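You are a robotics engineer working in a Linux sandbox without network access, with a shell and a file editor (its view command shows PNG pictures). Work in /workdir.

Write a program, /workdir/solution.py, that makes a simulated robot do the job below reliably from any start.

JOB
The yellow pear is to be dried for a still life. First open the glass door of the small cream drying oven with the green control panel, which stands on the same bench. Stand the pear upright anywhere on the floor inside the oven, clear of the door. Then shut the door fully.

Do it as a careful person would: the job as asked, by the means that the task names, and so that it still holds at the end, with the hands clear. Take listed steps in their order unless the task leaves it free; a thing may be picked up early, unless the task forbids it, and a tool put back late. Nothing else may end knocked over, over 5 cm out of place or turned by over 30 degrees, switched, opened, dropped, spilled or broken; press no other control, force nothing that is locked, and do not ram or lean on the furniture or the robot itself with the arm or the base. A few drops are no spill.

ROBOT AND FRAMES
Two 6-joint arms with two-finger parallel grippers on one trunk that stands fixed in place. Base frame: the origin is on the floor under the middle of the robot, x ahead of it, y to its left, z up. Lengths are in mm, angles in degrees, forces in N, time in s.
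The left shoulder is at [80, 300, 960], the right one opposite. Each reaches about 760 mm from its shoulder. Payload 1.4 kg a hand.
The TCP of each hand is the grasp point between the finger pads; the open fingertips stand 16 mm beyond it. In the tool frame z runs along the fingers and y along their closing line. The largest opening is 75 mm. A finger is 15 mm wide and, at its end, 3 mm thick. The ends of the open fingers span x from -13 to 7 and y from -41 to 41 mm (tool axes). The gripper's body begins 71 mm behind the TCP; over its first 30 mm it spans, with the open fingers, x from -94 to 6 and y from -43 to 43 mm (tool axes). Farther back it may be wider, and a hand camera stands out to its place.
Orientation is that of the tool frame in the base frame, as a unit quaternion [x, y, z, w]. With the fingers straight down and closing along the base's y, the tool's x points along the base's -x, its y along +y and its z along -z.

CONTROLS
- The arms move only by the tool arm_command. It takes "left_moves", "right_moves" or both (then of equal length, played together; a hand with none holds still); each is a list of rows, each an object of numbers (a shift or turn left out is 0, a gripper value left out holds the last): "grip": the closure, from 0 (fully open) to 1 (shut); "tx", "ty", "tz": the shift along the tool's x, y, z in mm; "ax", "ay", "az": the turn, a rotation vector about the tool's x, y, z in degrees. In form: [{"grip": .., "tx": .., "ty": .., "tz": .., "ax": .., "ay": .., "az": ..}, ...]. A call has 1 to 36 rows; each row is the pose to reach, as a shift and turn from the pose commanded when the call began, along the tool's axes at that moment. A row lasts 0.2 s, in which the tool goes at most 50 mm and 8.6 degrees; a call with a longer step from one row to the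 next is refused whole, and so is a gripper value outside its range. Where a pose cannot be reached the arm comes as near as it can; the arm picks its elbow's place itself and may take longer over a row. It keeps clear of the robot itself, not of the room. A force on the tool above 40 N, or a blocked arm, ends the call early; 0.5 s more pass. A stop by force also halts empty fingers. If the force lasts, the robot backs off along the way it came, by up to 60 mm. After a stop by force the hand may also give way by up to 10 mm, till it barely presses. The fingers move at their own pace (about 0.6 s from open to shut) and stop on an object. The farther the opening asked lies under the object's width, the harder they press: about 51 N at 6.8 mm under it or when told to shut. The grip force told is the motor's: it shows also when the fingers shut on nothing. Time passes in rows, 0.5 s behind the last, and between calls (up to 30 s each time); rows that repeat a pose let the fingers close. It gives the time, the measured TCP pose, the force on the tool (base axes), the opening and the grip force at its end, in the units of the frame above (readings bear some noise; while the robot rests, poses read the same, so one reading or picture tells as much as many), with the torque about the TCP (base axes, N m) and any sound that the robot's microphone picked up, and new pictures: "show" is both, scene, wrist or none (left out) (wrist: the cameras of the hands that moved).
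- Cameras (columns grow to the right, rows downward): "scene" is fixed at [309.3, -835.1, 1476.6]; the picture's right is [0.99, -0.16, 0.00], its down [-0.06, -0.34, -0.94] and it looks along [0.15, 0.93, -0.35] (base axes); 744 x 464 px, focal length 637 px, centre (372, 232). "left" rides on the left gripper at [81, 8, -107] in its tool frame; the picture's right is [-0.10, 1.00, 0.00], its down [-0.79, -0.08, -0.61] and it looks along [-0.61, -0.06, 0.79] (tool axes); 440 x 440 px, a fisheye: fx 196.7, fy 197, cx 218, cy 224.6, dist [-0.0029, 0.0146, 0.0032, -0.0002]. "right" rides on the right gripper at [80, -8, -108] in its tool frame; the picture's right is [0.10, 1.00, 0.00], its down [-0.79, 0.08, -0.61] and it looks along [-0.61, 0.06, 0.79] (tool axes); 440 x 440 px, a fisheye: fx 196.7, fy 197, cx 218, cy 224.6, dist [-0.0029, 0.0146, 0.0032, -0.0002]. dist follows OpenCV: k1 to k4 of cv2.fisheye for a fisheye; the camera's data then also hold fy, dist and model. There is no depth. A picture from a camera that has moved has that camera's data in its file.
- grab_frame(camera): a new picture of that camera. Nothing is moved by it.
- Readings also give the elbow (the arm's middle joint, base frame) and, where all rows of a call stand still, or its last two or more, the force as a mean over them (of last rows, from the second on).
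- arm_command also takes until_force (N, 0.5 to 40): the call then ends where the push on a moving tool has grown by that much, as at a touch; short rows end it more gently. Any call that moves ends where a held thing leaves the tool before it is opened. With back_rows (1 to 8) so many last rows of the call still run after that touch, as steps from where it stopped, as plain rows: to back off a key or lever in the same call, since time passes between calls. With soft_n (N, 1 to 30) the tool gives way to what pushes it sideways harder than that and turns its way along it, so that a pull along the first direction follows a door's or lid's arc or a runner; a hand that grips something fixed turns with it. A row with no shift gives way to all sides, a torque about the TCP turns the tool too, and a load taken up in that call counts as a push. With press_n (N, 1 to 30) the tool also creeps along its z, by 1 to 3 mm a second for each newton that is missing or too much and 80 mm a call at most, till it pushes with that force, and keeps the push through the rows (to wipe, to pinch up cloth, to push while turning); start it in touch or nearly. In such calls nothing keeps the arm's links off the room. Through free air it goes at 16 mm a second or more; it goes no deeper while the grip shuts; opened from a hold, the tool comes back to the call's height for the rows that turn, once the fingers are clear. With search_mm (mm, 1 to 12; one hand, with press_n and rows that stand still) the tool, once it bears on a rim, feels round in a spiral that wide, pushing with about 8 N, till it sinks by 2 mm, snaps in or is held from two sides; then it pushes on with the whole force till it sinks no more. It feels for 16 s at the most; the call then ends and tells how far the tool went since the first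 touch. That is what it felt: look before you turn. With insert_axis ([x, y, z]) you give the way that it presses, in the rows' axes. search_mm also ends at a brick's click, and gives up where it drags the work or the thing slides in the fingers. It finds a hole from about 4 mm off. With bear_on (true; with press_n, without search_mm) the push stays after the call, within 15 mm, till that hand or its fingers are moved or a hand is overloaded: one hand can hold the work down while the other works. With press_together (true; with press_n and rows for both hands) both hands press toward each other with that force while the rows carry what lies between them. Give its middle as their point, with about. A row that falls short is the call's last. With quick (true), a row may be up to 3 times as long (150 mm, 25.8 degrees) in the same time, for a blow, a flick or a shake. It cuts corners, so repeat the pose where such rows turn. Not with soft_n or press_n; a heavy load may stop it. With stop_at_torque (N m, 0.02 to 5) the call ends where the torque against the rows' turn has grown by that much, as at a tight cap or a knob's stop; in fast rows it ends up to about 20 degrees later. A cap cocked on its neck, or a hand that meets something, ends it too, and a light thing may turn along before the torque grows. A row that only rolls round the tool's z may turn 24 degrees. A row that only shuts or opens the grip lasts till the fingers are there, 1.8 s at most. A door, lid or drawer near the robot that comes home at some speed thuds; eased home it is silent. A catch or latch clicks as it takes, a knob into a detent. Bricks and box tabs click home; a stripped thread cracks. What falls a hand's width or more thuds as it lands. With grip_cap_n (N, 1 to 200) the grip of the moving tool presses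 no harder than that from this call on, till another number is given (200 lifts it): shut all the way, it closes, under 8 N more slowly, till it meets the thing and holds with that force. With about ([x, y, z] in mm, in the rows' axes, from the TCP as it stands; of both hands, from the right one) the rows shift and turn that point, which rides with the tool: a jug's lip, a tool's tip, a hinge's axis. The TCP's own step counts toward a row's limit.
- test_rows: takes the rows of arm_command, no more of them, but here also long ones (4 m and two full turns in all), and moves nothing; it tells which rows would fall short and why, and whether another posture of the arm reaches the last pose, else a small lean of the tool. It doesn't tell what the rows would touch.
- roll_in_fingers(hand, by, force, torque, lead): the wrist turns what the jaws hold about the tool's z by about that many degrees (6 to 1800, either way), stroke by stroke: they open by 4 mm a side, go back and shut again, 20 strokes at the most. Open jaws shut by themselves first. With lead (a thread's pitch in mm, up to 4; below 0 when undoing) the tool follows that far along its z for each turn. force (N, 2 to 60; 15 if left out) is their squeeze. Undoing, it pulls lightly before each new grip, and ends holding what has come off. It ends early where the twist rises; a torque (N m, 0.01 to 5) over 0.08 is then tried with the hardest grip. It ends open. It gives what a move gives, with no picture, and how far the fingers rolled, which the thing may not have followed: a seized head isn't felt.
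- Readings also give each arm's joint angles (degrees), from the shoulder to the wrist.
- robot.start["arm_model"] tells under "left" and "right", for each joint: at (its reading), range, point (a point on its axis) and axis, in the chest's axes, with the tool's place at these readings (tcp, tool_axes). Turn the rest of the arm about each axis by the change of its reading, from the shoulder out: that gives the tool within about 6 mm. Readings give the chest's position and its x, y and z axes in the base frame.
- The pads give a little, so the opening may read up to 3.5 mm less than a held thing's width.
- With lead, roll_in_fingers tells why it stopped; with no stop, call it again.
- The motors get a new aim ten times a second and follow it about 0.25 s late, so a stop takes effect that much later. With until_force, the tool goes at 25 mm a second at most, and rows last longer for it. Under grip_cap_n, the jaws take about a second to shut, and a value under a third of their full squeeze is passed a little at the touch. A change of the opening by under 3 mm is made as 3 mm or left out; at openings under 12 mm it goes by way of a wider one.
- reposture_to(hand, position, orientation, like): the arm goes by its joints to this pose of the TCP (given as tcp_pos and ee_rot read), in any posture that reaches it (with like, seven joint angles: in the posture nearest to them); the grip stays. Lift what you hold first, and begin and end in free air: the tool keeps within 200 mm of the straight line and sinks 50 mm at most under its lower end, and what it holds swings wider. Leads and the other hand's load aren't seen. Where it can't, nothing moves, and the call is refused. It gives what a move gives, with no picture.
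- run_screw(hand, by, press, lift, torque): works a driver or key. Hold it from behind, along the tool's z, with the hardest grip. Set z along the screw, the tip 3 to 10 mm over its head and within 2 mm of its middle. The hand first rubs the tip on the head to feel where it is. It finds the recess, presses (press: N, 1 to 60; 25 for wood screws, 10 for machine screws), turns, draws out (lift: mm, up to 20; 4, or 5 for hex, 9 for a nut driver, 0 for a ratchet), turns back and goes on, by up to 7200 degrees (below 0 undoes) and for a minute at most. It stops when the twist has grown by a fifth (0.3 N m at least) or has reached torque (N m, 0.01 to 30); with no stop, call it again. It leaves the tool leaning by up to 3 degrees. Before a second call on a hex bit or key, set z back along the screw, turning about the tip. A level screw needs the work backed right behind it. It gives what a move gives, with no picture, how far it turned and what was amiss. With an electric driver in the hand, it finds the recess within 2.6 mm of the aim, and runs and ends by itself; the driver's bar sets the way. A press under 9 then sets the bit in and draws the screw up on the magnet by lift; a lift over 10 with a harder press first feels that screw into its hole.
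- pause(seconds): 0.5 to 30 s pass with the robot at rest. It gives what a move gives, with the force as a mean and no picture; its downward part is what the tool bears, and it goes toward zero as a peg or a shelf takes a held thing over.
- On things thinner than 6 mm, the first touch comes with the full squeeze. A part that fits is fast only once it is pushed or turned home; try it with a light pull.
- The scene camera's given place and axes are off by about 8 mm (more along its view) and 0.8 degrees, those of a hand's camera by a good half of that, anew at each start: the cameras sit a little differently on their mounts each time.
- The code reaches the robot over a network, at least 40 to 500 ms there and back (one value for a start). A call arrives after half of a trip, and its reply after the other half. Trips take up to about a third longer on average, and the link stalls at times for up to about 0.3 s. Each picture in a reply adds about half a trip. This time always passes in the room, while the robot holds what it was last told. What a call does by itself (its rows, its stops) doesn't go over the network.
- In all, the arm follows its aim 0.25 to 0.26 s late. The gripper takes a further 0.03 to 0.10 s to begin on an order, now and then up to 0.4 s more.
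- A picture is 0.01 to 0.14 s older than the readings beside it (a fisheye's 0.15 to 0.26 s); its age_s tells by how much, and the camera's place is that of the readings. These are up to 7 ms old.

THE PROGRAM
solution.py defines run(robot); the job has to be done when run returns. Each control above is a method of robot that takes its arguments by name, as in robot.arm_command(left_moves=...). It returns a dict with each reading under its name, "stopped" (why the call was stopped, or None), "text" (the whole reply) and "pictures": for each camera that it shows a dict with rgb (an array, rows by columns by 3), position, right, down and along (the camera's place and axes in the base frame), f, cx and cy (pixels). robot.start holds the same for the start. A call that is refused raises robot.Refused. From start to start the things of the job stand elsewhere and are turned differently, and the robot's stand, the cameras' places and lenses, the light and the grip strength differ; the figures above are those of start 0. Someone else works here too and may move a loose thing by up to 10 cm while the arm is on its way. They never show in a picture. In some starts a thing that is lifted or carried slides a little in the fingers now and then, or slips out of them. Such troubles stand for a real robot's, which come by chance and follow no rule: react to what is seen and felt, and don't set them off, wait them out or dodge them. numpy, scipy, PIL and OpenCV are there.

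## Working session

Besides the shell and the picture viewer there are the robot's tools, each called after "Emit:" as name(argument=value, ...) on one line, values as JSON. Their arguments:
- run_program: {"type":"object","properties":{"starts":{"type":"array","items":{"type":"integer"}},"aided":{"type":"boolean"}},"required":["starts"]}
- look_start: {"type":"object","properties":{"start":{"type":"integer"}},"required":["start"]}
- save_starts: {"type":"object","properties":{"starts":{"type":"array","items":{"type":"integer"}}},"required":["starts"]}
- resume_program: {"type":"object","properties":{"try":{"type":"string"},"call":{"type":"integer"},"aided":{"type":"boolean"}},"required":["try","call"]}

Start 0 reads:
clock: 0.0
left_tcp_pos: [302.0, 301.9, 893.0]
left_ee_rot: [0.003, 1.0, 0.003, -0.005]
left_ft_force: [-0.1, 0.0, 0.0]
left_wrist_torque: [-0.01, 0.03, 0.02]
left_gripper_width: 75.0
left_gripper_force: 0.1
left_joint angles: [-0.1, 7.1, 0.0, 117.4, 56.1, 90.4, -0.4]
left_elbow: [113.0, 300.0, 1222.1]
right_tcp_pos: [306.2, -300.2, 884.2]
right_ee_rot: [0.001, 1.0, 0.004, 0.002]
right_ft_force: [-1.5, -0.3, 1.0]
right_wrist_torque: [0.02, 0.0, -0.05]
right_gripper_width: 75.0
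right_gripper_force: 0.1
right_joint angles: [-0.3, 8.0, 0.0, 118.3, 53.5, 89.6, -0.2]
right_elbow: [116.9, -300.1, 1220.9]
chest position: [-0.1, -0.0, 960.0]
chest axes: [[1.0, 0.0, 0.0], [0.0, 1.0, 0.0], [0.0, 0.0, 1.0]]
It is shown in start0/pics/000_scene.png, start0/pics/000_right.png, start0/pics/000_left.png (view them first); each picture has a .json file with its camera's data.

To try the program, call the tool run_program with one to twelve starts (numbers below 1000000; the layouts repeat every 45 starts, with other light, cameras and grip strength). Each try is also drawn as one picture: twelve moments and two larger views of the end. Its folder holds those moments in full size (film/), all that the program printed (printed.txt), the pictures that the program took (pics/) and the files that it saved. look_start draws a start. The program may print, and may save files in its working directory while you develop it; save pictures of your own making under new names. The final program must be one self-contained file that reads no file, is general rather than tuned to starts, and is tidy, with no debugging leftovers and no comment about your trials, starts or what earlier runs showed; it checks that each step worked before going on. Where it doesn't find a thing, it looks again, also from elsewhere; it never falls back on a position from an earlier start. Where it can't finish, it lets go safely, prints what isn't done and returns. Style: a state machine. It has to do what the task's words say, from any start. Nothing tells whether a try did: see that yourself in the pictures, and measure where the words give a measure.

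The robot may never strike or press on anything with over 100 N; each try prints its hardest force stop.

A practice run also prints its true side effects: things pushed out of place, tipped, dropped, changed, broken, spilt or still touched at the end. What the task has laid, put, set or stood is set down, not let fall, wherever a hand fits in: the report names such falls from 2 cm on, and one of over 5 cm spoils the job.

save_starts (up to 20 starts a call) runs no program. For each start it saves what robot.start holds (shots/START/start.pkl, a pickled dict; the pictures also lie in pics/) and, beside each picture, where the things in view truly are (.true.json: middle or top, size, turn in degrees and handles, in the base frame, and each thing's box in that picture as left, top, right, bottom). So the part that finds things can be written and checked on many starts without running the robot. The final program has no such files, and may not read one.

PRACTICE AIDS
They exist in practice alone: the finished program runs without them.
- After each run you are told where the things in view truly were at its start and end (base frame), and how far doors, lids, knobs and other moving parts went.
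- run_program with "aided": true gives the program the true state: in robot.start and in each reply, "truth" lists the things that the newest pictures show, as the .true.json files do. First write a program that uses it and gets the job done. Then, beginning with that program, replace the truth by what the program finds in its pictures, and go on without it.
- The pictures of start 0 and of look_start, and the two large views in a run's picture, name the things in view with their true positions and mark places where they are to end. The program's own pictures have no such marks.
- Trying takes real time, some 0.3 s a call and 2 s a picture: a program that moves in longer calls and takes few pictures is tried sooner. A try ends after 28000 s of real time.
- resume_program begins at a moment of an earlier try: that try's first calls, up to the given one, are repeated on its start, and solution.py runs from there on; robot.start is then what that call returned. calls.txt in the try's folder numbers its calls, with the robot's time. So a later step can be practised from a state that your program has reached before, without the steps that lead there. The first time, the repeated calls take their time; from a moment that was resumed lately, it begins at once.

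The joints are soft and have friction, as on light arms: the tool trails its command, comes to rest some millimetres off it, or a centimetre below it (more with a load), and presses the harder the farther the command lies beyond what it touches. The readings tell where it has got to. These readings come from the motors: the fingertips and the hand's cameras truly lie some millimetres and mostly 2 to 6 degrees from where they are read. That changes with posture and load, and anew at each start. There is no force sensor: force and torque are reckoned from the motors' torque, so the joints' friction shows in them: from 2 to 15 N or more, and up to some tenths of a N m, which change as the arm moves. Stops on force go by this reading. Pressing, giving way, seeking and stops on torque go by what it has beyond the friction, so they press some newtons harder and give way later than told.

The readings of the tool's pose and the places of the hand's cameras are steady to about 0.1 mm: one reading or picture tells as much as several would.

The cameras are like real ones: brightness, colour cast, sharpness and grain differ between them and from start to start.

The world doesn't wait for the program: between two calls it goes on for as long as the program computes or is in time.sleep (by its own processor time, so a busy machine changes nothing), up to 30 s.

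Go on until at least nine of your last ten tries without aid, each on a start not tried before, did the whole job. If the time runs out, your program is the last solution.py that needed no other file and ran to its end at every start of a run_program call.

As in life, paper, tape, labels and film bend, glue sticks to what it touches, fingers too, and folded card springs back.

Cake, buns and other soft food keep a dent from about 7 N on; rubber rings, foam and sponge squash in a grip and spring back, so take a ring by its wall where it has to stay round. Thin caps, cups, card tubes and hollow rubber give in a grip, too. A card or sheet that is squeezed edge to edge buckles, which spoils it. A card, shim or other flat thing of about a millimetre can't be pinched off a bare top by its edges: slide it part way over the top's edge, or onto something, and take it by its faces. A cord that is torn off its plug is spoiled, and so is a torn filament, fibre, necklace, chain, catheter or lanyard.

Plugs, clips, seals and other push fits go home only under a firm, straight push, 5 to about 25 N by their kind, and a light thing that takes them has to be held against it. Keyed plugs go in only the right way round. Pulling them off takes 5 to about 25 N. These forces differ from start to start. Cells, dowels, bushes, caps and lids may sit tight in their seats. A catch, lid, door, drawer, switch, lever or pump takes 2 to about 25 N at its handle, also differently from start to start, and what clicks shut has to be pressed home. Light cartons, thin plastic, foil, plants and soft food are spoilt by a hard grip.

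```bash
cd /workdir; ls -laR . | head -50; cat start0/pics/*.json; nproc; free -g; python3 -c "import cv2, numpy, scipy; print(cv2.__version__, numpy.__version__, scipy.__version__)"; pip list 2>/dev/null | head -80
```

```text
.:
total 16
drwxr-xr-x  4 agent agent 4096 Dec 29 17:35 .
drwxr-xr-x 22 root  root  4096 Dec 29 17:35 ..
drwxr-xr-x  2 agent agent 4096 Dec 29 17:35 pics
drwxr-xr-x  3 agent agent 4096 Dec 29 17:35 start0

./pics:
total 8
drwxr-xr-x 2 agent agent 4096 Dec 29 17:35 .
drwxr-xr-x 4 agent agent 4096 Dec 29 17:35 ..

./start0:
total 12
drwxr-xr-x 3 agent agent 4096 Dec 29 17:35 .
drwxr-xr-x 4 agent agent 4096 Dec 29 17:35 ..
drwxr-xr-x 2 agent agent 4096 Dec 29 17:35 pics

./start0/pics:
total 1012
drwxr-xr-x 2 agent agent   4096 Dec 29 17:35 .
drwxr-xr-x 3 agent agent   4096 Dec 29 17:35 ..
-rw-r--r-- 1 agent agent    274 Jan  1  1970 000_left.json
-rw-r--r-- 1 agent agent 258461 Jan  1  1970 000_left.png
-rw-r--r-- 1 agent agent    271 Jan  1  1970 000_right.json
-rw-r--r-- 1 agent agent 257125 Jan  1  1970 000_right.png
-rw-r--r-- 1 agent agent    195 Jan  1  1970 000_scene.json
-rw-r--r-- 1 agent agent 492366 Jan  1  1970 000_scene.png
{"position": [222.5, 308.7, 1002.0], "right": [0.1011, 0.9949, 0.0055], "down": [0.7932, -0.0839, 0.6032], "along": [0.6006, -0.0566, -0.7976], "f": 196.7, "cx": 218.0, "cy": 224.6, "fy": 197.0, "dist": [-0.0029, 0.0146, 0.0032, -0.0002], "model": "fisheye", "age_s": 0.236}{"position": [227.2, -309.6, 991.7], "right": [-0.0976, 0.9952, 0.0072], "down": [0.7847, 0.0725, 0.6155], "along": [0.612, 0.0657, -0.7881], "f": 196.7, "cx": 218.0, "cy": 224.6, "fy": 197.0, "dist": [-0.0029, 0.0146, 0.0032, -0.0002], "model": "fisheye", "age_s": 0.18}{"position": [309.3, -835.1, 1476.6], "right": [0.9866, -0.1631, 0.0], "down":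 [-0.0566, -0.3423, -0.9379], "along": [0.153, 0.9253, -0.347], "f": 637.4, "cx": 372.0, "cy": 232.0, "age_s": 0.132}2
               total        used        free      shared  buff/cache   available
Mem:               3           0           3           0           0           3
Swap:              0           0           0
4.12.0 2.3.5 1.16.1
```

View /workdir/start0/pics/000_scene.png

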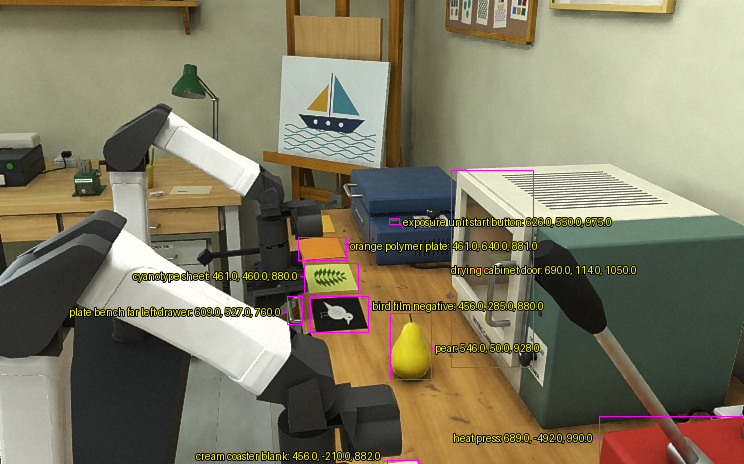

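View /workdir/start0/pics/000_right.png

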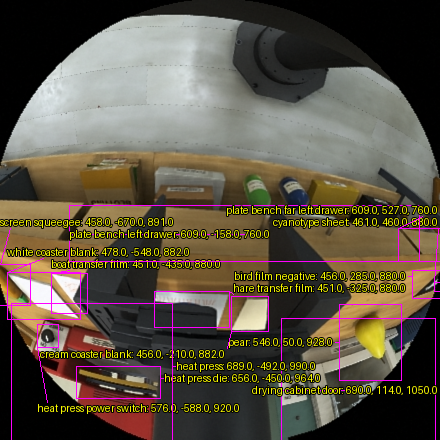

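View /workdir/start0/pics/000_left.png

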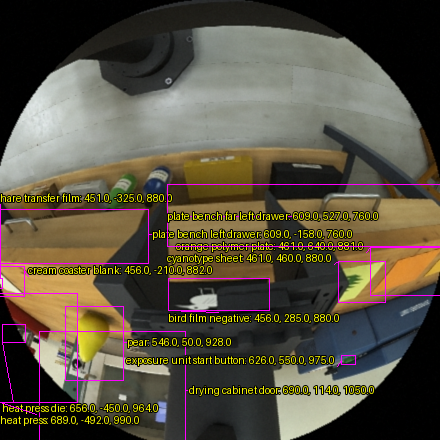

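Emit:
save_starts(starts=[0,1,2,3,4,5,6,7,8,9,10,11,12,13,14,15,16,17,18,19])

```text
shots/0: start.pkl, pics/000_scene.true.json, pics/000_right.true.json, pics/000_left.true.json
shots/1: start.pkl, pics/000_scene.true.json, pics/000_right.true.json, pics/000_left.true.json
shots/2: start.pkl, pics/000_scene.true.json, pics/000_right.true.json, pics/000_left.true.json
shots/3: start.pkl, pics/000_scene.true.json, pics/000_right.true.json, pics/000_left.true.json
shots/4: start.pkl, pics/000_scene.true.json, pics/000_right.true.json, pics/000_left.true.json
shots/5: start.pkl, pics/000_scene.true.json, pics/000_right.true.json, pics/000_left.true.json
shots/6: start.pkl, pics/000_scene.true.json, pics/000_right.true.json, pics/000_left.true.json
shots/7: start.pkl, pics/000_scene.true.json, pics/000_right.true.json, pics/000_left.true.json
shots/8: start.pkl, pics/000_scene.true.json, pics/000_right.true.json, pics/000_left.true.json
shots/9: start.pkl, pics/000_scene.true.json, pics/000_right.true.json, pics/000_left.true.json
shots/10: start.pkl, pics/000_scene.true.json, pics/000_right.true.json, pics/000_left.true.json
shots/11: start.pkl, pics/000_scene.true.json, pics/000_right.true.json, pics/000_left.true.json
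shots/12: start.pkl, pics/000_scene.true.json, pics/000_right.true.json, pics/000_left.true.json
shots/13: start.pkl, pics/000_scene.true.json, pics/000_right.true.json, pics/000_left.true.json
shots/14: start.pkl, pics/000_scene.true.json, pics/000_right.true.json, pics/000_left.true.json
shots/15: start.pkl, pics/000_scene.true.json, pics/000_right.true.json, pics/000_left.true.json
shots/16: start.pkl, pics/000_scene.true.json, pics/000_right.true.json, pics/000_left.true.json
shots/17: start.pkl, pics/000_scene.true.json, pics/000_right.true.json, pics/000_left.true.json
shots/18: start.pkl, pics/000_scene.true.json, pics/000_right.true.json, pics/000_left.true.json
shots/19: start.pkl, pics/000_scene.true.json, pics/000_right.true.json, pics/000_left.true.json
```

```bash
cd /workdir; cat shots/0/pics/000_scene.true.json; echo; python3 -c "
import pickle,pprint
s=pickle.load(open('shots/0/start.pkl','rb'))
for k,v in s.items():
    if k=='pictures':
        for c,p in v.items(): print(c,{a:(b if a!='rgb' else b.shape) for a,b in p.items()})
    else: print(k); pprint.pprint(v,width=200)
"
```

```text
{"time_s": 0.0, "things": [{"name": "drying cabinet door", "centre": [690.0, 114.0, 1050.0], "handles": [[649.0, -18.0, 1050.0]], "moves": "turns", "axis": [0.0, 0.0, -1.0], "pivot": [684.0, 278.0, 880.0], "now": 0.0, "shut_open": [0.0, 115.0], "box": [451, 170, 533, 367]}, {"name": "pear", "centre": [546.0, 50.0, 928.0], "size": [66.0, 66.0, 97.0], "yaw": 142.0, "tilt": 0, "foot_top_z": [880.0, 977.0], "box": [390, 313, 431, 379]}, {"name": "hare transfer film", "centre": [451.0, -325.0, 880.0], "size": [95.0, 95.0, 1.0], "yaw": -90.0, "tilt": 0, "foot_top_z": [880.0, 881.0]}, {"name": "bird film negative", "centre": [456.0, 285.0, 880.0], "size": [140.0, 100.0, 1.0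], "yaw": -91.0, "tilt": 0, "foot_top_z": [880.0, 881.0], "box": [310, 296, 368, 332]}, {"name": "cream coaster blank", "centre": [456.0, -210.0, 882.0], "size": [95.0, 95.0, 4.0], "yaw": -90.0, "tilt": 0, "foot_top_z": [880.0, 884.0], "box": [387, 460, 418, 464]}, {"name": "boat transfer film", "centre": [451.0, -435.0, 880.0], "size": [95.0, 95.0, 1.0], "yaw": -90.0, "tilt": 0, "foot_top_z": [880.0, 881.0]}, {"name": "cyanotype sheet", "centre": [461.0, 460.0, 880.0], "size": [148.0, 105.0, 1.0], "yaw": -90.0, "tilt": 0, "foot_top_z": [880.0, 881.0], "box": [304, 263, 358, 293]}, {"name": "white coaster blank", "centre": [478.0, -548.0, 882.0], "size": [95.0, 95.0, 4.0], "yaw": 0.0, "tilt": 0, "foot_top_z": [880.0, 884.0]}, {"name": "plate bench left drawer", "centre": [609.0, -158.0, 760.0], "handles": [[374.0, -157.0, 772.0]], "moves": "slides", "axis": [-1.0, 0.0, 0.0], "now": 0.0, "shut_open": [0.0, 360.0]}, {"name": "orange polymer plate", "centre": [461.0, 640.0, 881.0], "size": [140.0, 100.0, 2.0], "yaw": -88.0, "tilt": 0, "foot_top_z": [880.0, 882.0], "box": [298, 237, 346, 260]}, {"name": "heat press die", "centre": [656.0, -450.0, 964.0], "moves": "slides", "axis": [0.0, 0.0, -1.0], "now": 0.0, "shut_open": [0.0, 24.0]}, {"name": "heat press power switch", "centre": [576.0, -588.0, 920.0], "handles": [[573.0, -588.0, 920.0]], "moves": "turns", "axis": [1.0, 0.0, 0.0], "pivot": [591.0, -588.0, 920.0], "now": 0.0, "shut_open": [0.0, 90.0]}, {"name": "screen squeegee", "centre": [458.0, -670.0, 891.0], "size": [150.0, 22.0, 85.0], "yaw": -90.0, "tilt": 90, "foot_top_z": [880.0, 902.0]}, {"name": "plate bench far left drawer", "centre": [609.0, 527.0, 760.0], "handles": [[374.0, 528.0, 772.0]], "moves": "slides", "axis": [-1.0, 0.0, 0.0], "now": 0.0, "shut_open":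 [0.0, 360.0], "box": [287, 296, 302, 324]}, {"name": "exposure unit start button", "centre": [626.0, 550.0, 975.0], "handles": [[626.0, 550.0, 979.0]], "moves": "slides", "axis": [0.0, 0.0, -1.0], "now": -0.0, "shut_open": [0.0, 4.0], "box": [389, 218, 399, 224]}, {"name": "heat press", "centre": [689.0, -492.0, 990.0], "size": [275.0, 221.0, 220.0], "yaw": -90.0, "tilt": 0, "foot_top_z": [880.0, 1100.0], "box": [599, 416, 744, 464]}]}
stopped
None
text
('clock: 0.0\n'
 'left_tcp_pos: [302.0, 301.9, 893.0]\n'
 'left_ee_rot: [0.003, 1.0, 0.003, -0.005]\n'
 'left_ft_force: [-0.1, 0.0, 0.0]\n'
 'left_wrist_torque: [-0.01, 0.03, 0.02]\n'
 'left_gripper_width: 75.0\n'
 'left_gripper_force: 0.1\n'
 'left_joint angles: [-0.1, 7.1, 0.0, 117.4, 56.1, 90.4, -0.4]\n'
 'left_elbow: [113.0, 300.0, 1222.1]\n'
 'right_tcp_pos: [306.2, -300.2, 884.2]\n'
 'right_ee_rot: [0.001, 1.0, 0.004, 0.002]\n'
 'right_ft_force: [-1.5, -0.3, 1.0]\n'
 'right_wrist_torque: [0.02, 0.0, -0.05]\n'
 'right_gripper_width: 75.0\n'
 'right_gripper_force: 0.1\n'
 'right_joint angles: [-0.3, 8.0, 0.0, 118.3, 53.5, 89.6, -0.2]\n'
 'right_elbow: [116.9, -300.1, 1220.9]\n'
 'chest position: [-0.1, -0.0, 960.0]\n'
 'chest axes: [[1.0, 0.0, 0.0], [0.0, 1.0, 0.0], [0.0, 0.0, 1.0]]')
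clock
0.0
left_tcp_pos
[302.0, 301.9, 893.0]
left_ee_rot
[0.003, 1.0, 0.003, -0.005]
left_ft_force
[-0.1, 0.0, 0.0]
left_wrist_torque
[-0.01, 0.03, 0.02]
left_gripper_width
75.0
left_gripper_force
0.1
left_joint angles
[-0.1, 7.1, 0.0, 117.4, 56.1, 90.4, -0.4]
left_elbow
[113.0, 300.0, 1222.1]
right_tcp_pos
[306.2, -300.2, 884.2]
right_ee_rot
[0.001, 1.0, 0.004, 0.002]
right_ft_force
[-1.5, -0.3, 1.0]
right_wrist_torque
[0.02, 0.0, -0.05]
right_gripper_width
75.0
right_gripper_force
0.1
right_joint angles
[-0.3, 8.0, 0.0, 118.3, 53.5, 89.6, -0.2]
right_elbow
[116.9, -300.1, 1220.9]
chest position
[-0.1, -0.0, 960.0]
chest axes
[[1.0, 0.0, 0.0], [0.0, 1.0, 0.0], [0.0, 0.0, 1.0]]
scene {'position': array([ 309.3, -835.1, 1476.6]), 'right': array([ 0.9866, -0.1631,  0.    ]), 'down': array([-0.0566, -0.3423, -0.9379]), 'along': array([ 0.153 ,  0.9253, -0.347 ]), 'f': 637.4, 'cx': 372.0, 'cy': 232.0, 'age_s': 0.132, 'rgb': (464, 744, 3)}
right {'position': array([ 227.2, -309.6,  991.7]), 'right': array([-0.0976,  0.9952,  0.0072]), 'down': array([0.7847, 0.0725, 0.6155]), 'along': array([ 0.612 ,  0.0657, -0.7881]), 'f': 196.7, 'cx': 218.0, 'cy': 224.6, 'fy': 197.0, 'dist': array([-0.0029,  0.0146,  0.0032, -0.0002]), 'model': 'fisheye', 'age_s': 0.18, 'rgb': (440, 440, 3)}
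left {'position': array([ 222.5,  308.7, 1002. ]), 'right': array([0.1011, 0.9949, 0.0055]), 'down': array([ 0.7932, -0.0839,  0.6032]), 'along': array([ 0.6006, -0.0566, -0.7976]), 'f': 196.7, 'cx': 218.0, 'cy': 224.6, 'fy': 197.0, 'dist': array([-0.0029,  0.0146,  0.0032, -0.0002]), 'model': 'fisheye', 'age_s': 0.236, 'rgb': (440, 440, 3)}
arm_model
{'left': {'at': [-0.1, 7.12, 0.0, 117.37, 56.12, 90.36, -0.37],
          'axis': [[0.0, 0.0, -1.0], [-0.0018, 1.0, 0.0], [0.0, 0.0, 0.0], [-0.0018, 1.0, 0.0], [-0.0018, 1.0, 0.0], [0.9999, 0.0018, -0.0107], [0.0107, -0.0063, 0.9999]],
          'point': [[60.0, 300.0, -40.9], [80.0, 300.0, 0.0], [80.0, 300.0, 0.0], [112.7, 300.1, 262.0], [348.6, 300.5, 172.7], [387.3, 300.6, 98.3], [347.5, 300.7, 63.4]],
          'range': [[-148.0, 173.0], [-88.0, 118.0], [0.0, 0.0], [2.0, 175.0], [-88.0, 88.0], [2.0, 178.0], [-118.0, 118.0]],
          'slides': [False, False, False, False, False, False, False],
          'tcp': [302.1, 301.8, -67.1],
          'tool_axes': [[-0.9999, 0.0047, 0.0108], [0.0048, 1.0, 0.0063], [-0.0107, 0.0063, -0.9999]]},
 'right': {'at': [-0.27, 7.96, 0.0, 118.32, 53.54, 89.59, -0.22],
           'axis': [[0.0, 0.0, 1.0], [0.0048, 1.0, 0.0], [0.0, 0.0, 0.0], [0.0048, 1.0, 0.0], [0.0048, 1.0, 0.0], [-1.0, 0.0048, -0.0031], [0.0032, 0.0071, -1.0]],
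           'point': [[60.0, -300.0, -40.9], [80.0, -300.1, 0.0], [80.0, -300.1, 0.0], [116.6, -300.2, 261.5], [349.6, -301.4, 164.8], [389.3, -301.6, 91.0], [349.9, -301.1, 55.5]],
           'range': [[-148.0, 173.0], [-88.0, 118.0], [0.0, 0.0], [2.0, 175.0], [-88.0, 88.0], [2.0, 178.0], [-118.0, 118.0]],
           'slides': [False, False, False, False, False, False, False],
           'tcp': [306.3, -300.2, -75.6],
           'tool_axes': [[-1.0, 0.0009, -0.0032], [0.0009, 1.0, 0.0071], [0.0032, 0.0071, -1.0]]}}
```

Emit:
save_starts(starts=[20,21,22,23,24,25,26,27,28,29])

```text
shots/20: start.pkl, pics/000_scene.true.json, pics/000_right.true.json, pics/000_left.true.json
shots/21: start.pkl, pics/000_scene.true.json, pics/000_right.true.json, pics/000_left.true.json
shots/22: start.pkl, pics/000_scene.true.json, pics/000_right.true.json, pics/000_left.true.json
shots/23: start.pkl, pics/000_scene.true.json, pics/000_right.true.json, pics/000_left.true.json
shots/24: start.pkl, pics/000_scene.true.json, pics/000_right.true.json, pics/000_left.true.json
shots/25: start.pkl, pics/000_scene.true.json, pics/000_right.true.json, pics/000_left.true.json
shots/26: start.pkl, pics/000_scene.true.json, pics/000_right.true.json, pics/000_left.true.json
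shots/27: start.pkl, pics/000_scene.true.json, pics/000_right.true.json, pics/000_left.true.json
shots/28: start.pkl, pics/000_scene.true.json, pics/000_right.true.json, pics/000_left.true.json
shots/29: start.pkl, pics/000_scene.true.json, pics/000_right.true.json, pics/000_left.true.json
```

```bash
cd /workdir; mkdir -p dev; cat > dev/summ.py <<'E'
import pickle,json,numpy as np,cv2,glob
for s in range(30):
    st=pickle.load(open(f'shots/{s}/start.pkl','rb'))
    T={}
    for c in ['scene','left','right']:
        for t in json.load(open(f'shots/{s}/pics/000_{c}.true.json'))['things']: T.setdefault(t['name'],t)
    d=T.get('drying cabinet door');p=T.get('pear')
    sc=st['pictures']['scene']
    h=np.array(d['handles'][0]);pv=np.array(d['pivot']);c=np.array(d['centre'])
    v=c-pv
    print(s,'piv',d['pivot'],'h',d['handles'][0],'ang %.1f'%np.degrees(np.arctan2(v[0],-v[1])),'now',d['now'],'| pear',p['centre'],p['size'],p['yaw'],p['tilt'],'| cam',sc['position'],sc['along'],sc['f'], st['chest position'])
ims=[cv2.cvtColor(pickle.load(open(f'shots/{s}/start.pkl','rb'))['pictures']['scene']['rgb'],cv2.COLOR_RGB2BGR) for s in range(30)]
print([i.shape for i in ims])
for k in range(0,30,6):
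    g=[cv2.putText(cv2.resize(i,(744,464)),str(k+j),(10,30),0,1,(0,0,255),2) for j,i in enumerate(ims[k:k+6])]
    cv2.imwrite(f'dev/m{k}.png',np.vstack([np.hstack(g[0:2]),np.hstack(g[2:4]),np.hstack(g[4:6])]))
E
python3 dev/summ.py
```

```text
0 piv [684.0, 278.0, 880.0] h [649.0, -18.0, 1050.0] ang 2.1 now 0.0 | pear [546.0, 50.0, 928.0] [66.0, 66.0, 97.0] 142.0 0 | cam [ 309.3 -835.1 1476.6] [ 0.153   0.9253 -0.347 ] 637.4 [-0.1, -0.0, 960.0]
1 piv [684.0, -122.0, 880.0] h [649.0, -418.0, 1050.0] ang 2.1 now 0.0 | pear [516.0, -441.0, 928.0] [66.0, 66.0, 97.0] 155.0 0 | cam [-439.1 -892.7 1351. ] [ 0.741   0.6263 -0.2421] 637.4 [0.0, -0.0, 959.9]
2 piv [684.0, 278.0, 880.0] h [649.0, -18.0, 1050.0] ang 2.1 now 0.0 | pear [471.0, -45.0, 928.0] [66.0, 66.0, 97.0] 171.0 0 | cam [ 287.8  836.2 1467.4] [ 0.2187 -0.9039 -0.3677] 637.4 [-0.0, 0.0, 960.1]
3 piv [684.0, 278.0, 880.0] h [649.0, -18.0, 1050.0] ang 2.1 now 0.0 | pear [433.0, 5.0, 928.0] [66.0, 66.0, 97.0] -1.0 0 | cam [ 448.3  875.6 1450.2] [ 0.0473 -0.9323 -0.3587] 637.4 [-0.1, -0.0, 959.8]
4 piv [684.0, -122.0, 880.0] h [649.0, -418.0, 1050.0] ang 2.1 now 0.0 | pear [444.0, -439.0, 928.0] [66.0, 66.0, 97.0] 103.0 0 | cam [ 321.8 1112.4 1542.6] [ 0.0832 -0.9551 -0.2844] 637.4 [0.1, 0.0, 960.0]
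5 piv [684.0, 278.0, 880.0] h [649.0, -18.0, 1050.0] ang 2.1 now 0.0 | pear [440.0, 27.0, 928.0] [66.0, 66.0, 97.0] -121.0 0 | cam [ 456.1 1277.3 1310.9] [ 0.1207 -0.9784 -0.1679] 637.4 [-0.1, 0.0, 959.8]
6 piv [834.0, 128.0, 880.0] h [799.0, -168.0, 1050.0] ang 2.1 now 0.0 | pear [675.0, -176.0, 928.0] [66.0, 66.0, 97.0] -125.0 0 | cam [    8.4 -1423.2  1670.8] [ 0.3525  0.8519 -0.3873] 637.4 [0.0, 0.0, 959.9]
7 piv [684.0, 278.0, 880.0] h [649.0, -18.0, 1050.0] ang 2.1 now 0.0 | pear [529.0, -25.0, 928.0] [66.0, 66.0, 97.0] 176.0 0 | cam [ 298.4  838.8 1467.6] [ 0.2058 -0.9065 -0.3686] 637.4 [0.2, -0.0, 960.1]
8 piv [684.0, 278.0, 880.0] h [649.0, -18.0, 1050.0] ang 2.1 now 0.0 | pear [548.0, 21.0, 928.0] [66.0, 66.0, 97.0] 9.0 0 | cam [ 228.  -827.1 1444.4] [ 0.2072  0.8663 -0.4545] 526.8 [-0.1, -0.2, 959.9]
9 piv [684.0, 278.0, 880.0] h [649.0, -18.0, 1050.0] ang 2.1 now 0.0 | pear [493.0, 29.0, 928.0] [66.0, 66.0, 97.0] -31.0 0 | cam [ 489.6  934.7 1248.9] [ 0.0156 -0.9896 -0.143 ] 637.4 [0.1, 0.1, 960.1]
10 piv [684.0, 278.0, 880.0] h [649.0, -18.0, 1050.0] ang 2.1 now 0.0 | pear [554.0, -10.0, 928.0] [66.0, 66.0, 97.0] 67.0 0 | cam [ 453.5 -920.6 1312.2] [ 0.028   0.9798 -0.1978] 637.4 [0.0, 0.0, 960.0]
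11 piv [684.0, 278.0, 880.0] h [649.0, -18.0, 1050.0] ang 2.1 now 0.0 | pear [605.0, -45.0, 928.0] [66.0, 66.0, 97.0] 65.0 0 | cam [  -63.4 -1467.8  1696.7] [ 0.2826  0.8759 -0.3911] 637.4 [0.0, -0.1, 960.1]
12 piv [684.0, 278.0, 880.0] h [649.0, -18.0, 1050.0] ang 2.1 now 0.0 | pear [586.0, -56.0, 928.0] [66.0, 66.0, 97.0] -91.0 0 | cam [ 114.  1164.8 1484.5] [ 0.289  -0.8892 -0.3545] 637.4 [0.0, -0.0, 960.1]
13 piv [684.0, 278.0, 880.0] h [649.0, -18.0, 1050.0] ang 2.1 now 0.0 | pear [537.0, 60.0, 928.0] [66.0, 66.0, 97.0] -154.0 0 | cam [ 345.  -869.9 1428.4] [ 0.1207  0.947  -0.2978] 637.4 [0.1, 0.1, 959.9]
14 piv [684.0, 278.0, 880.0] h [649.0, -18.0, 1050.0] ang 2.1 now 0.0 | pear [551.0, -114.0, 928.0] [66.0, 66.0, 97.0] -93.0 0 | cam [  175.3 -1182.3  1485.5] [ 0.2027  0.9387 -0.2787] 637.4 [-0.0, -0.1, 960.0]
15 piv [684.0, 278.0, 880.0] h [649.0, -18.0, 1050.0] ang 2.1 now 0.0 | pear [487.0, -52.0, 928.0] [66.0, 66.0, 97.0] -125.0 0 | cam [ 321.6  852.3 1451.8] [ 0.1882 -0.9164 -0.3534] 637.4 [-0.2, 0.1, 960.2]
16 piv [684.0, 228.0, 880.0] h [649.0, -68.0, 1050.0] ang 2.1 now 0.0 | pear [481.0, -23.0, 928.0] [66.0, 66.0, 97.0] 4.0 0 | cam [ 656.6  873.8 1382.5] [-0.1624 -0.9513 -0.2619] 637.4 [-0.0, -0.0, 959.9]
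17 piv [684.0, 228.0, 880.0] h [649.0, -68.0, 1050.0] ang 2.1 now 0.0 | pear [430.0, -63.0, 928.0] [66.0, 66.0, 97.0] 178.0 0 | cam [ 469.3 1609.  1564.3] [ 0.0707 -0.9581 -0.2777] 637.4 [-0.1, 0.0, 960.0]
18 piv [634.0, 628.0, 880.0] h [599.0, 332.0, 1050.0] ang 2.1 now 0.0 | pear [553.0, 302.0, 928.0] [66.0, 66.0, 97.0] -55.0 0 | cam [ 209.  1151.5 1426.6] [ 0.2816 -0.8749 -0.394 ] 637.4 [-0.1, -0.1, 960.0]
19 piv [684.0, 278.0, 880.0] h [649.0, -18.0, 1050.0] ang 2.1 now 0.0 | pear [471.0, -109.0, 928.0] [66.0, 66.0, 97.0] 84.0 0 | cam [ 350.8 -863.7 1441.6] [ 0.1135  0.9353 -0.3353] 637.4 [0.2, 0.1, 960.1]
20 piv [684.0, 478.0, 880.0] h [649.0, 182.0, 1050.0] ang 2.1 now 0.0 | pear [530.0, 143.0, 928.0] [66.0, 66.0, 97.0] 45.0 0 | cam [ 334.9 1024.2 1492.4] [ 0.1601 -0.8718 -0.463 ] 637.4 [-0.1, 0.0, 960.1]
21 piv [751.0, -358.0, 880.0] h [517.0, -542.0, 1050.0] ang -43.0 now 0.0 | pear [351.0, -505.0, 928.0] [66.0, 66.0, 97.0] 49.0 0 | cam [1573.   643.8 1315.8] [-0.7631 -0.6203 -0.1813] 637.4 [-0.1, 0.0, 959.9]
22 piv [684.0, 278.0, 880.0] h [649.0, -18.0, 1050.0] ang 2.1 now 0.0 | pear [445.0, 64.0, 928.0] [66.0, 66.0, 97.0] -15.0 0 | cam [ 399.9 -883.2 1414.9] [ 0.0711  0.9558 -0.2853] 637.4 [0.0, 0.2, 959.9]
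23 piv [684.0, 278.0, 880.0] h [649.0, -18.0, 1050.0] ang 2.1 now 0.0 | pear [429.0, -93.0, 928.0] [66.0, 66.0, 97.0] -61.0 0 | cam [ 631.5 -926.1 1282.6] [-0.1214  0.9766 -0.1777] 637.4 [-0.1, -0.1, 960.1]
24 piv [684.0, 478.0, 880.0] h [649.0, 182.0, 1050.0] ang 2.1 now 0.0 | pear [465.0, 197.0, 928.0] [66.0, 66.0, 97.0] -67.0 0 | cam [ 671.9 1085.9 1389.5] [-0.2218 -0.9261 -0.3051] 637.4 [-0.1, 0.1, 959.9]
25 piv [684.0, 278.0, 880.0] h [649.0, -18.0, 1050.0] ang 2.1 now 0.0 | pear [594.0, -44.0, 928.0] [66.0, 66.0, 97.0] -120.0 0 | cam [ 292.8  873.1 1370.6] [ 0.2173 -0.9386 -0.268 ] 637.4 [0.1, 0.1, 959.8]
26 piv [684.0, 278.0, 880.0] h [649.0, -18.0, 1050.0] ang 2.1 now 0.0 | pear [511.0, -109.0, 928.0] [66.0, 66.0, 97.0] 78.0 0 | cam [  471.1 -1185.3  1627.5] [ 0.0047  0.9212 -0.3891] 637.4 [0.1, 0.1, 960.0]
27 piv [684.0, 278.0, 880.0] h [649.0, -18.0, 1050.0] ang 2.1 now 0.0 | pear [509.0, -56.0, 928.0] [66.0, 66.0, 97.0] 51.0 0 | cam [ 343.2  902.2 1310.7] [ 0.165  -0.9641 -0.208 ] 637.4 [-0.1, 0.0, 960.0]
28 piv [684.0, 278.0, 880.0] h [649.0, -18.0, 1050.0] ang 2.1 now 0.0 | pear [475.0, -67.0, 928.0] [66.0, 66.0, 97.0] -48.0 0 | cam [ 267.9 1208.7 1485. ] [ 0.182  -0.9411 -0.2849] 637.4 [0.0, -0.0, 960.1]
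29 piv [684.0, 278.0, 880.0] h [649.0, -18.0, 1050.0] ang 2.1 now 0.0 | pear [542.0, -7.0, 928.0] [66.0, 66.0, 97.0] 148.0 0 | cam [  268.2 -1602.   1583.5] [ 0.1108  0.9576 -0.2658] 637.4 [-0.0, -0.0, 960.0]
[(464, 744, 3), (464, 744, 3), (464, 744, 3), (464, 744, 3), (464, 744, 3), (464, 744, 3), (464, 744, 3), (464, 744, 3), (464, 744, 3), (464, 744, 3), (464, 744, 3), (464, 744, 3), (464, 744, 3), (464, 744, 3), (464, 744, 3), (464, 744, 3), (464, 744, 3), (464, 744, 3), (464, 744, 3), (464, 744, 3), (464, 744, 3), (464, 744, 3), (464, 744, 3), (464, 744, 3), (464, 744, 3), (464, 744, 3), (464, 744, 3), (464, 744, 3), (464, 744, 3), (464, 744, 3)]
```

View /workdir/dev/m0.png

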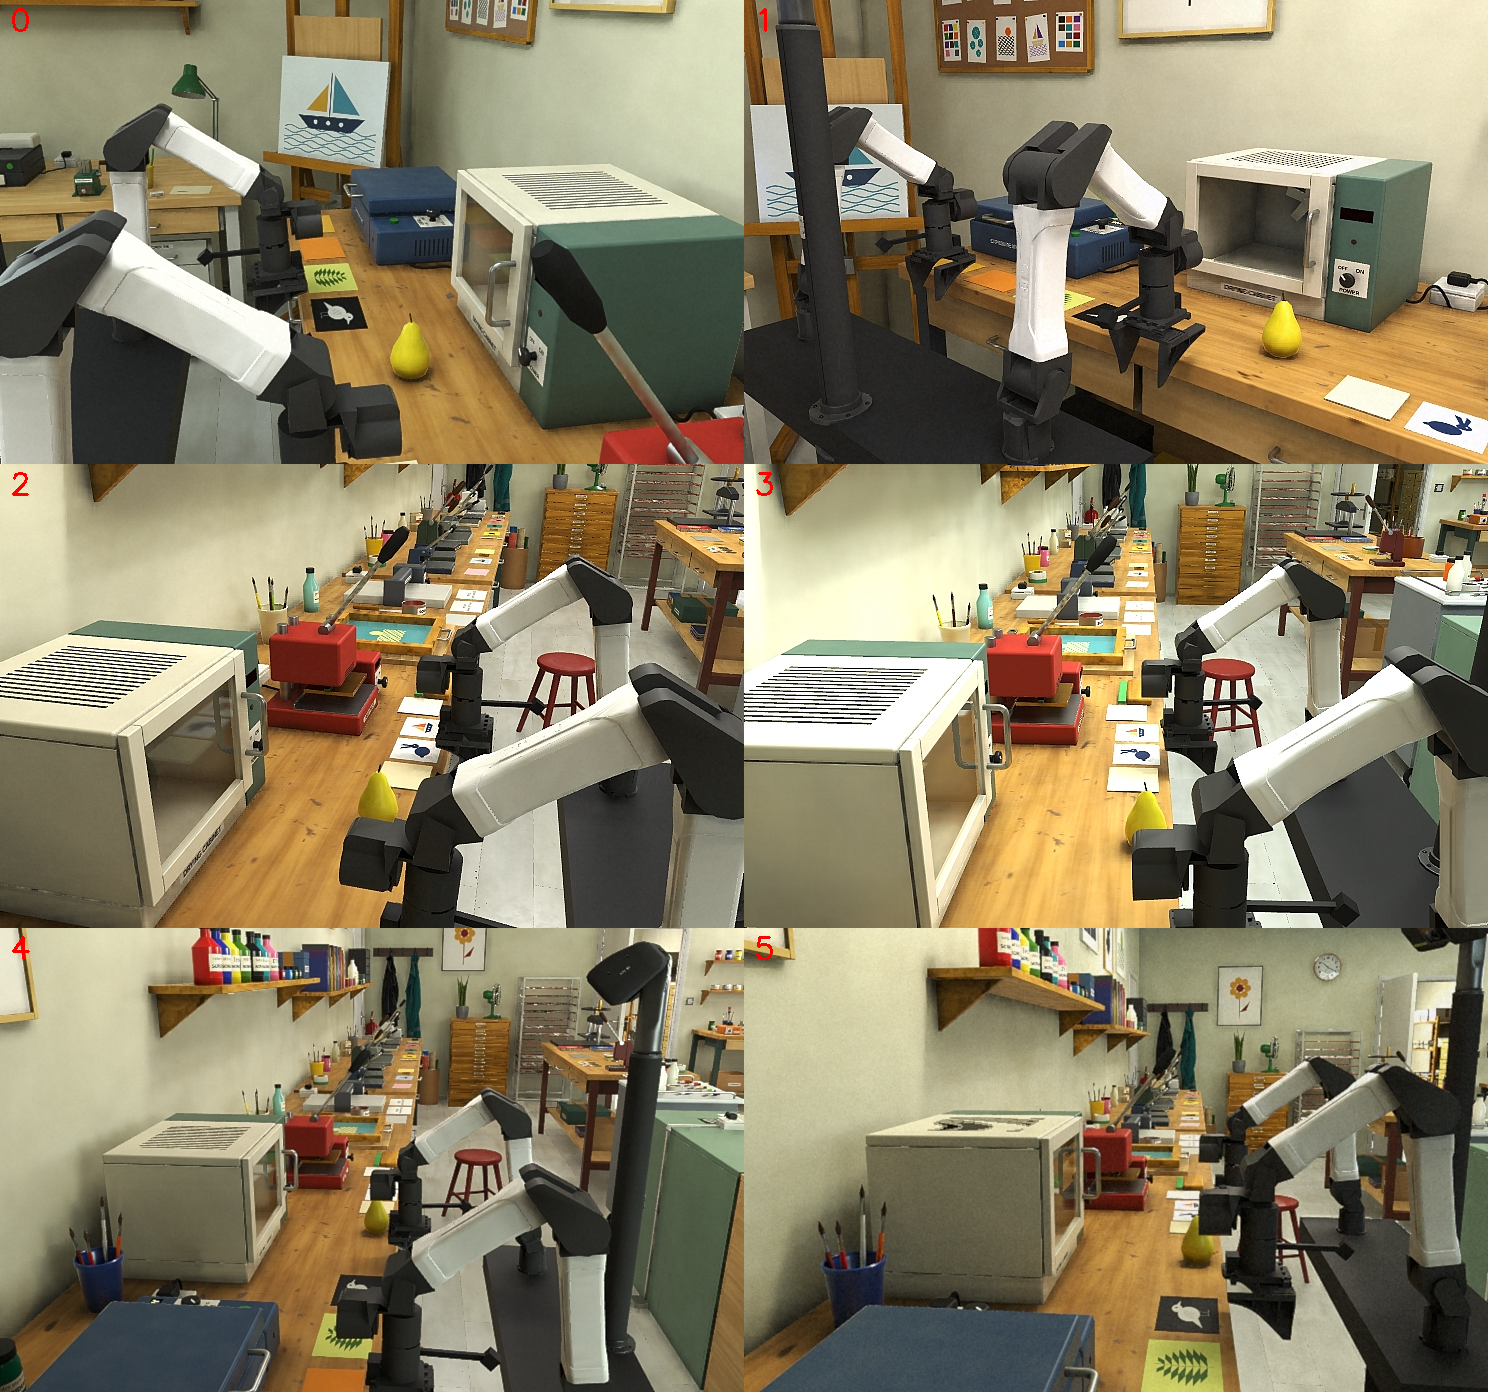

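View /workdir/dev/m6.png

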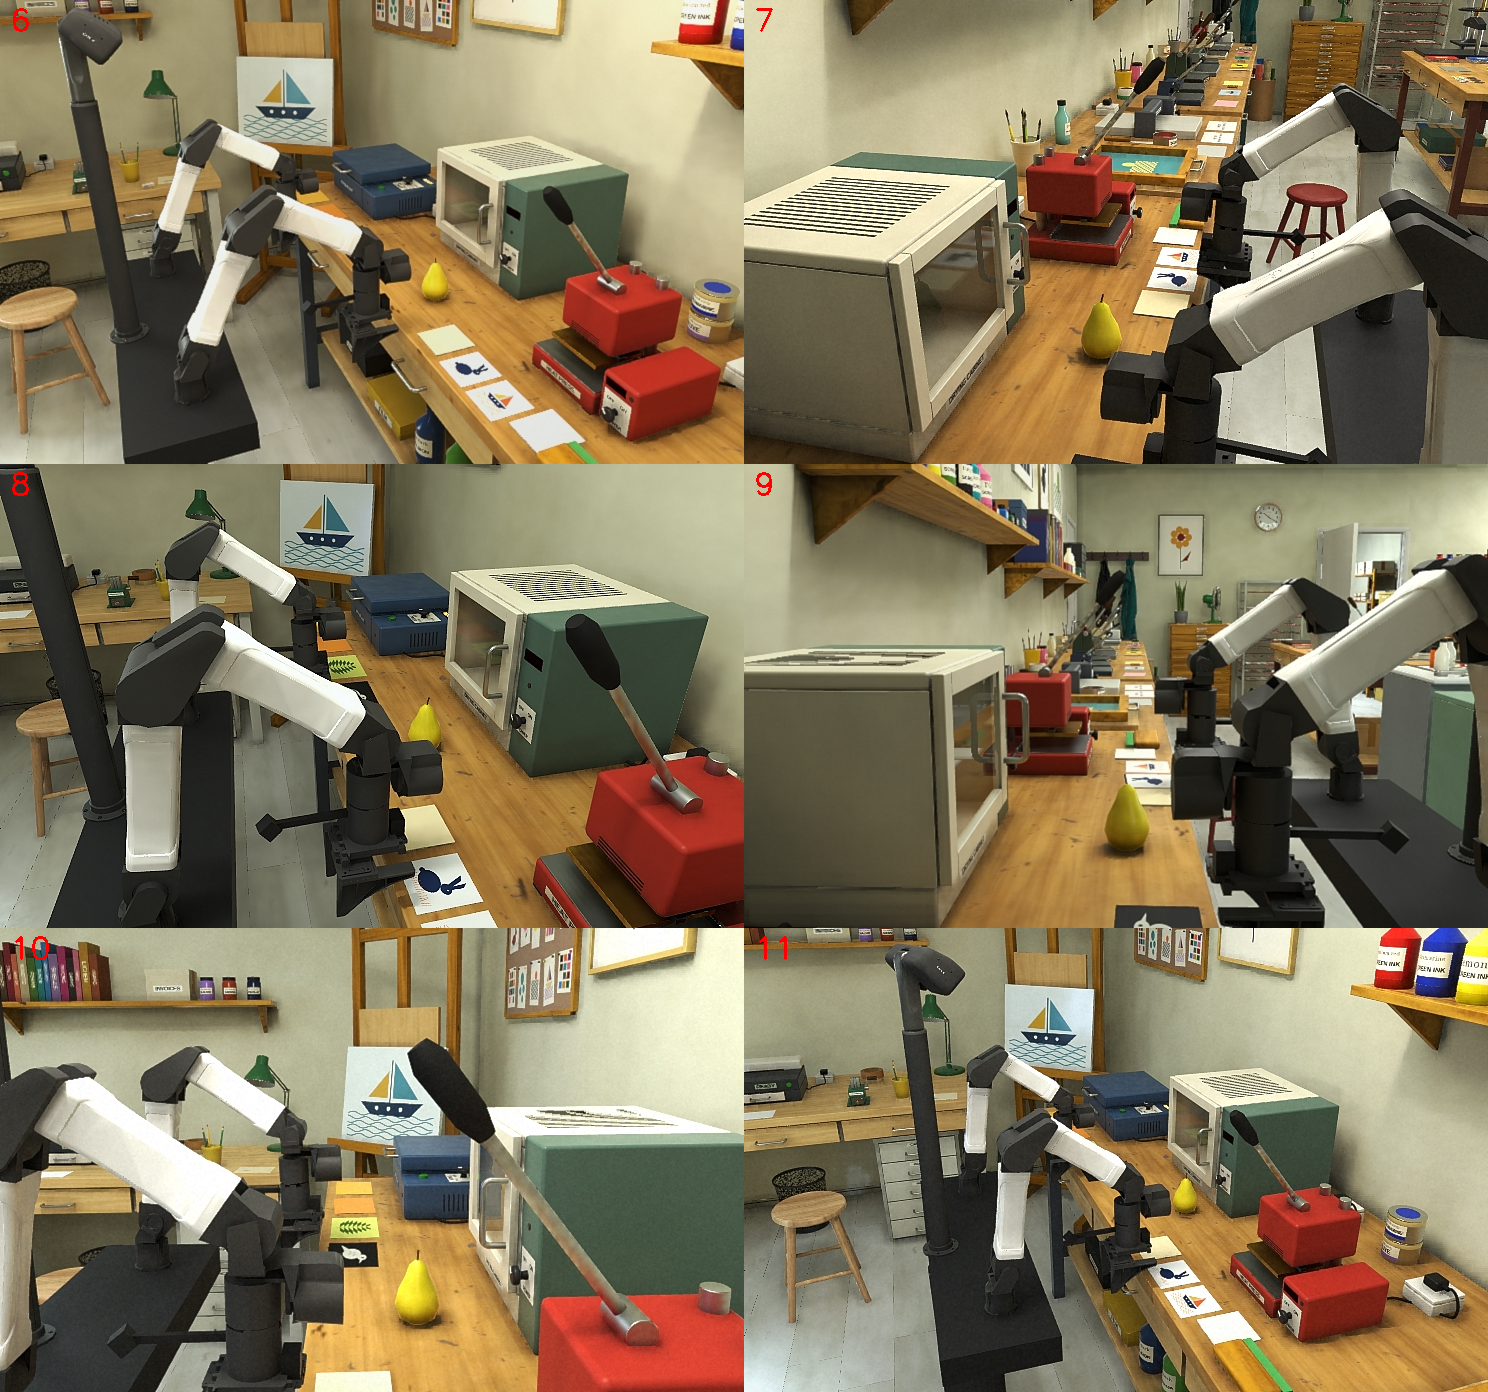

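View /workdir/dev/m18.png

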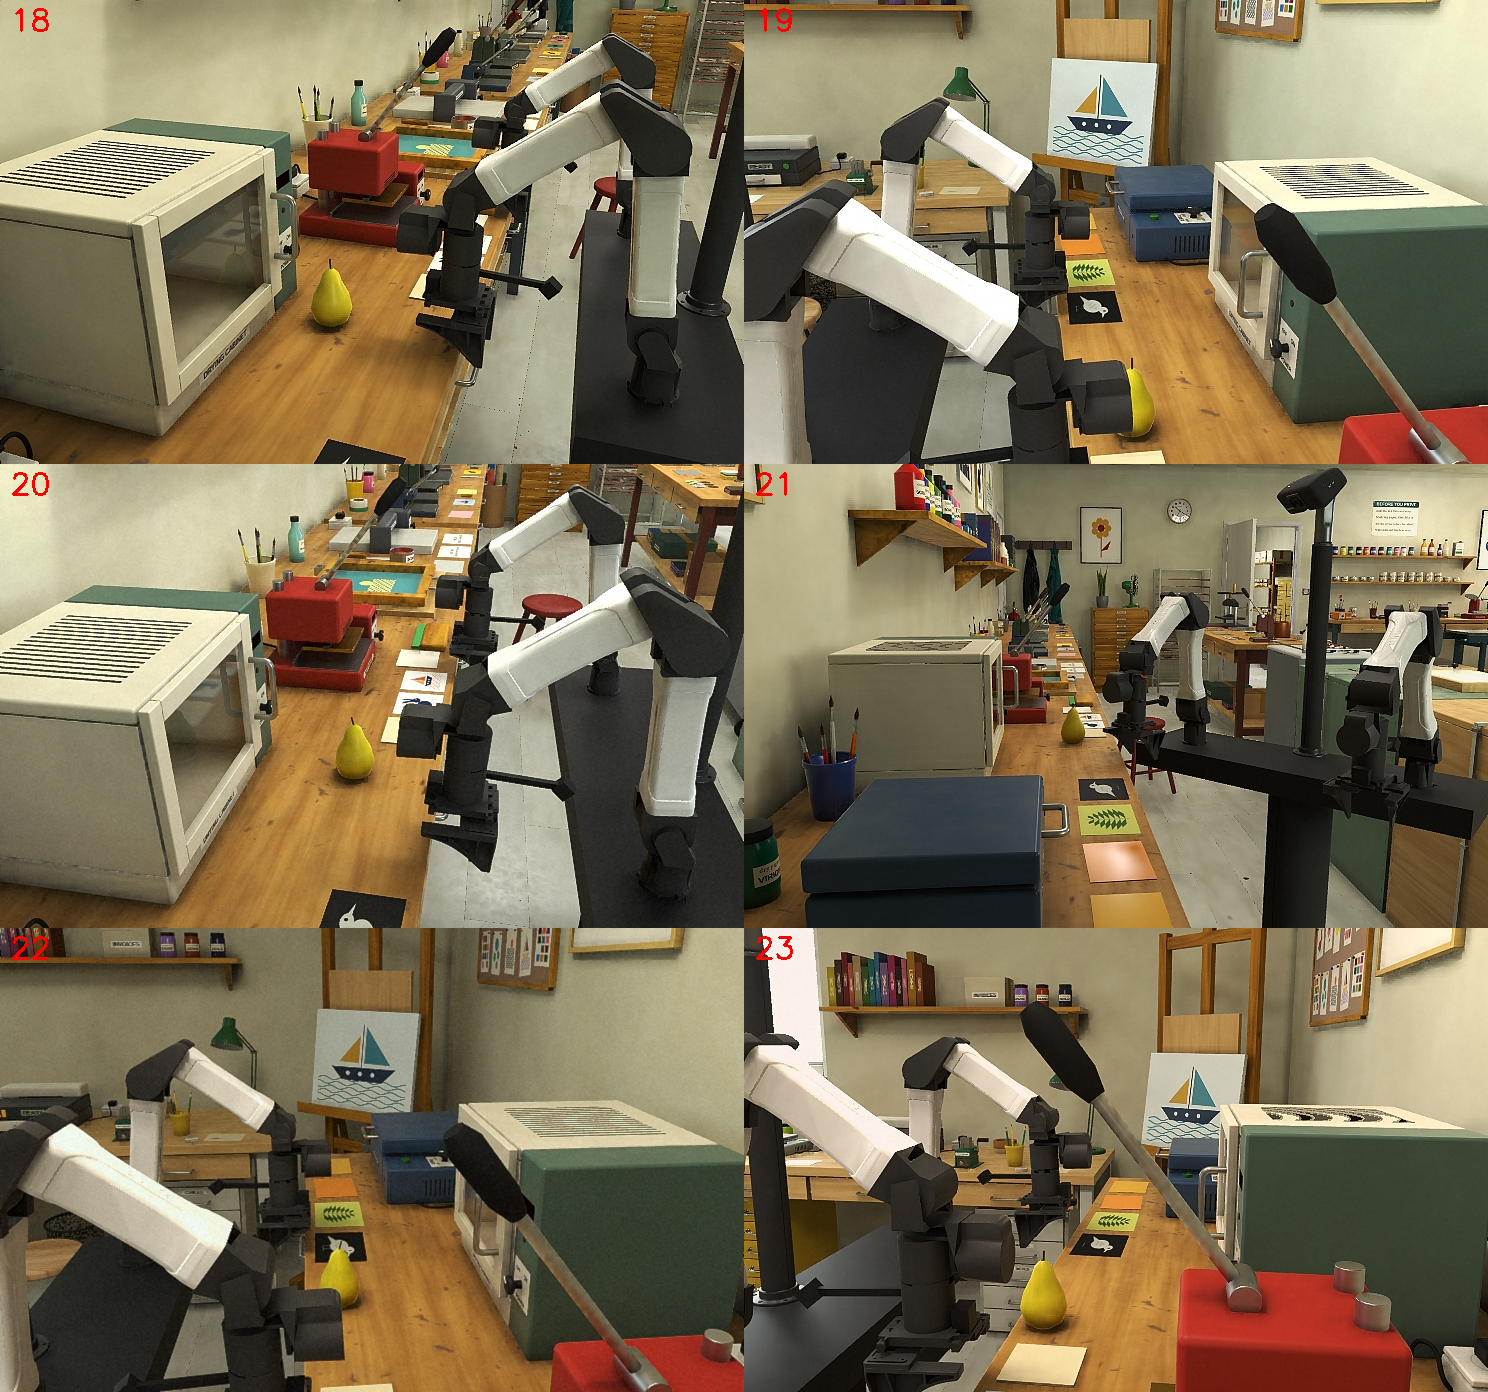

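Emit:
save_starts(starts=[30,31,32,33,34,35,36,37,38,39,40,41,42,43,44])

```text
shots/30: start.pkl, pics/000_scene.true.json, pics/000_right.true.json, pics/000_left.true.json
shots/31: start.pkl, pics/000_scene.true.json, pics/000_right.true.json, pics/000_left.true.json
shots/32: start.pkl, pics/000_scene.true.json, pics/000_right.true.json, pics/000_left.true.json
shots/33: start.pkl, pics/000_scene.true.json, pics/000_right.true.json, pics/000_left.true.json
shots/34: start.pkl, pics/000_scene.true.json, pics/000_right.true.json, pics/000_left.true.json
shots/35: start.pkl, pics/000_scene.true.json, pics/000_right.true.json, pics/000_left.true.json
shots/36: start.pkl, pics/000_scene.true.json, pics/000_right.true.json, pics/000_left.true.json
shots/37: start.pkl, pics/000_scene.true.json, pics/000_right.true.json, pics/000_left.true.json
shots/38: start.pkl, pics/000_scene.true.json, pics/000_right.true.json, pics/000_left.true.json
shots/39: start.pkl, pics/000_scene.true.json, pics/000_right.true.json, pics/000_left.true.json
shots/40: start.pkl, pics/000_scene.true.json, pics/000_right.true.json, pics/000_left.true.json
shots/41: start.pkl, pics/000_scene.true.json, pics/000_right.true.json, pics/000_left.true.json
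shots/42: start.pkl, pics/000_scene.true.json, pics/000_right.true.json, pics/000_left.true.json
shots/43: start.pkl, pics/000_scene.true.json, pics/000_right.true.json, pics/000_left.true.json
shots/44: start.pkl, pics/000_scene.true.json, pics/000_right.true.json, pics/000_left.true.json
```

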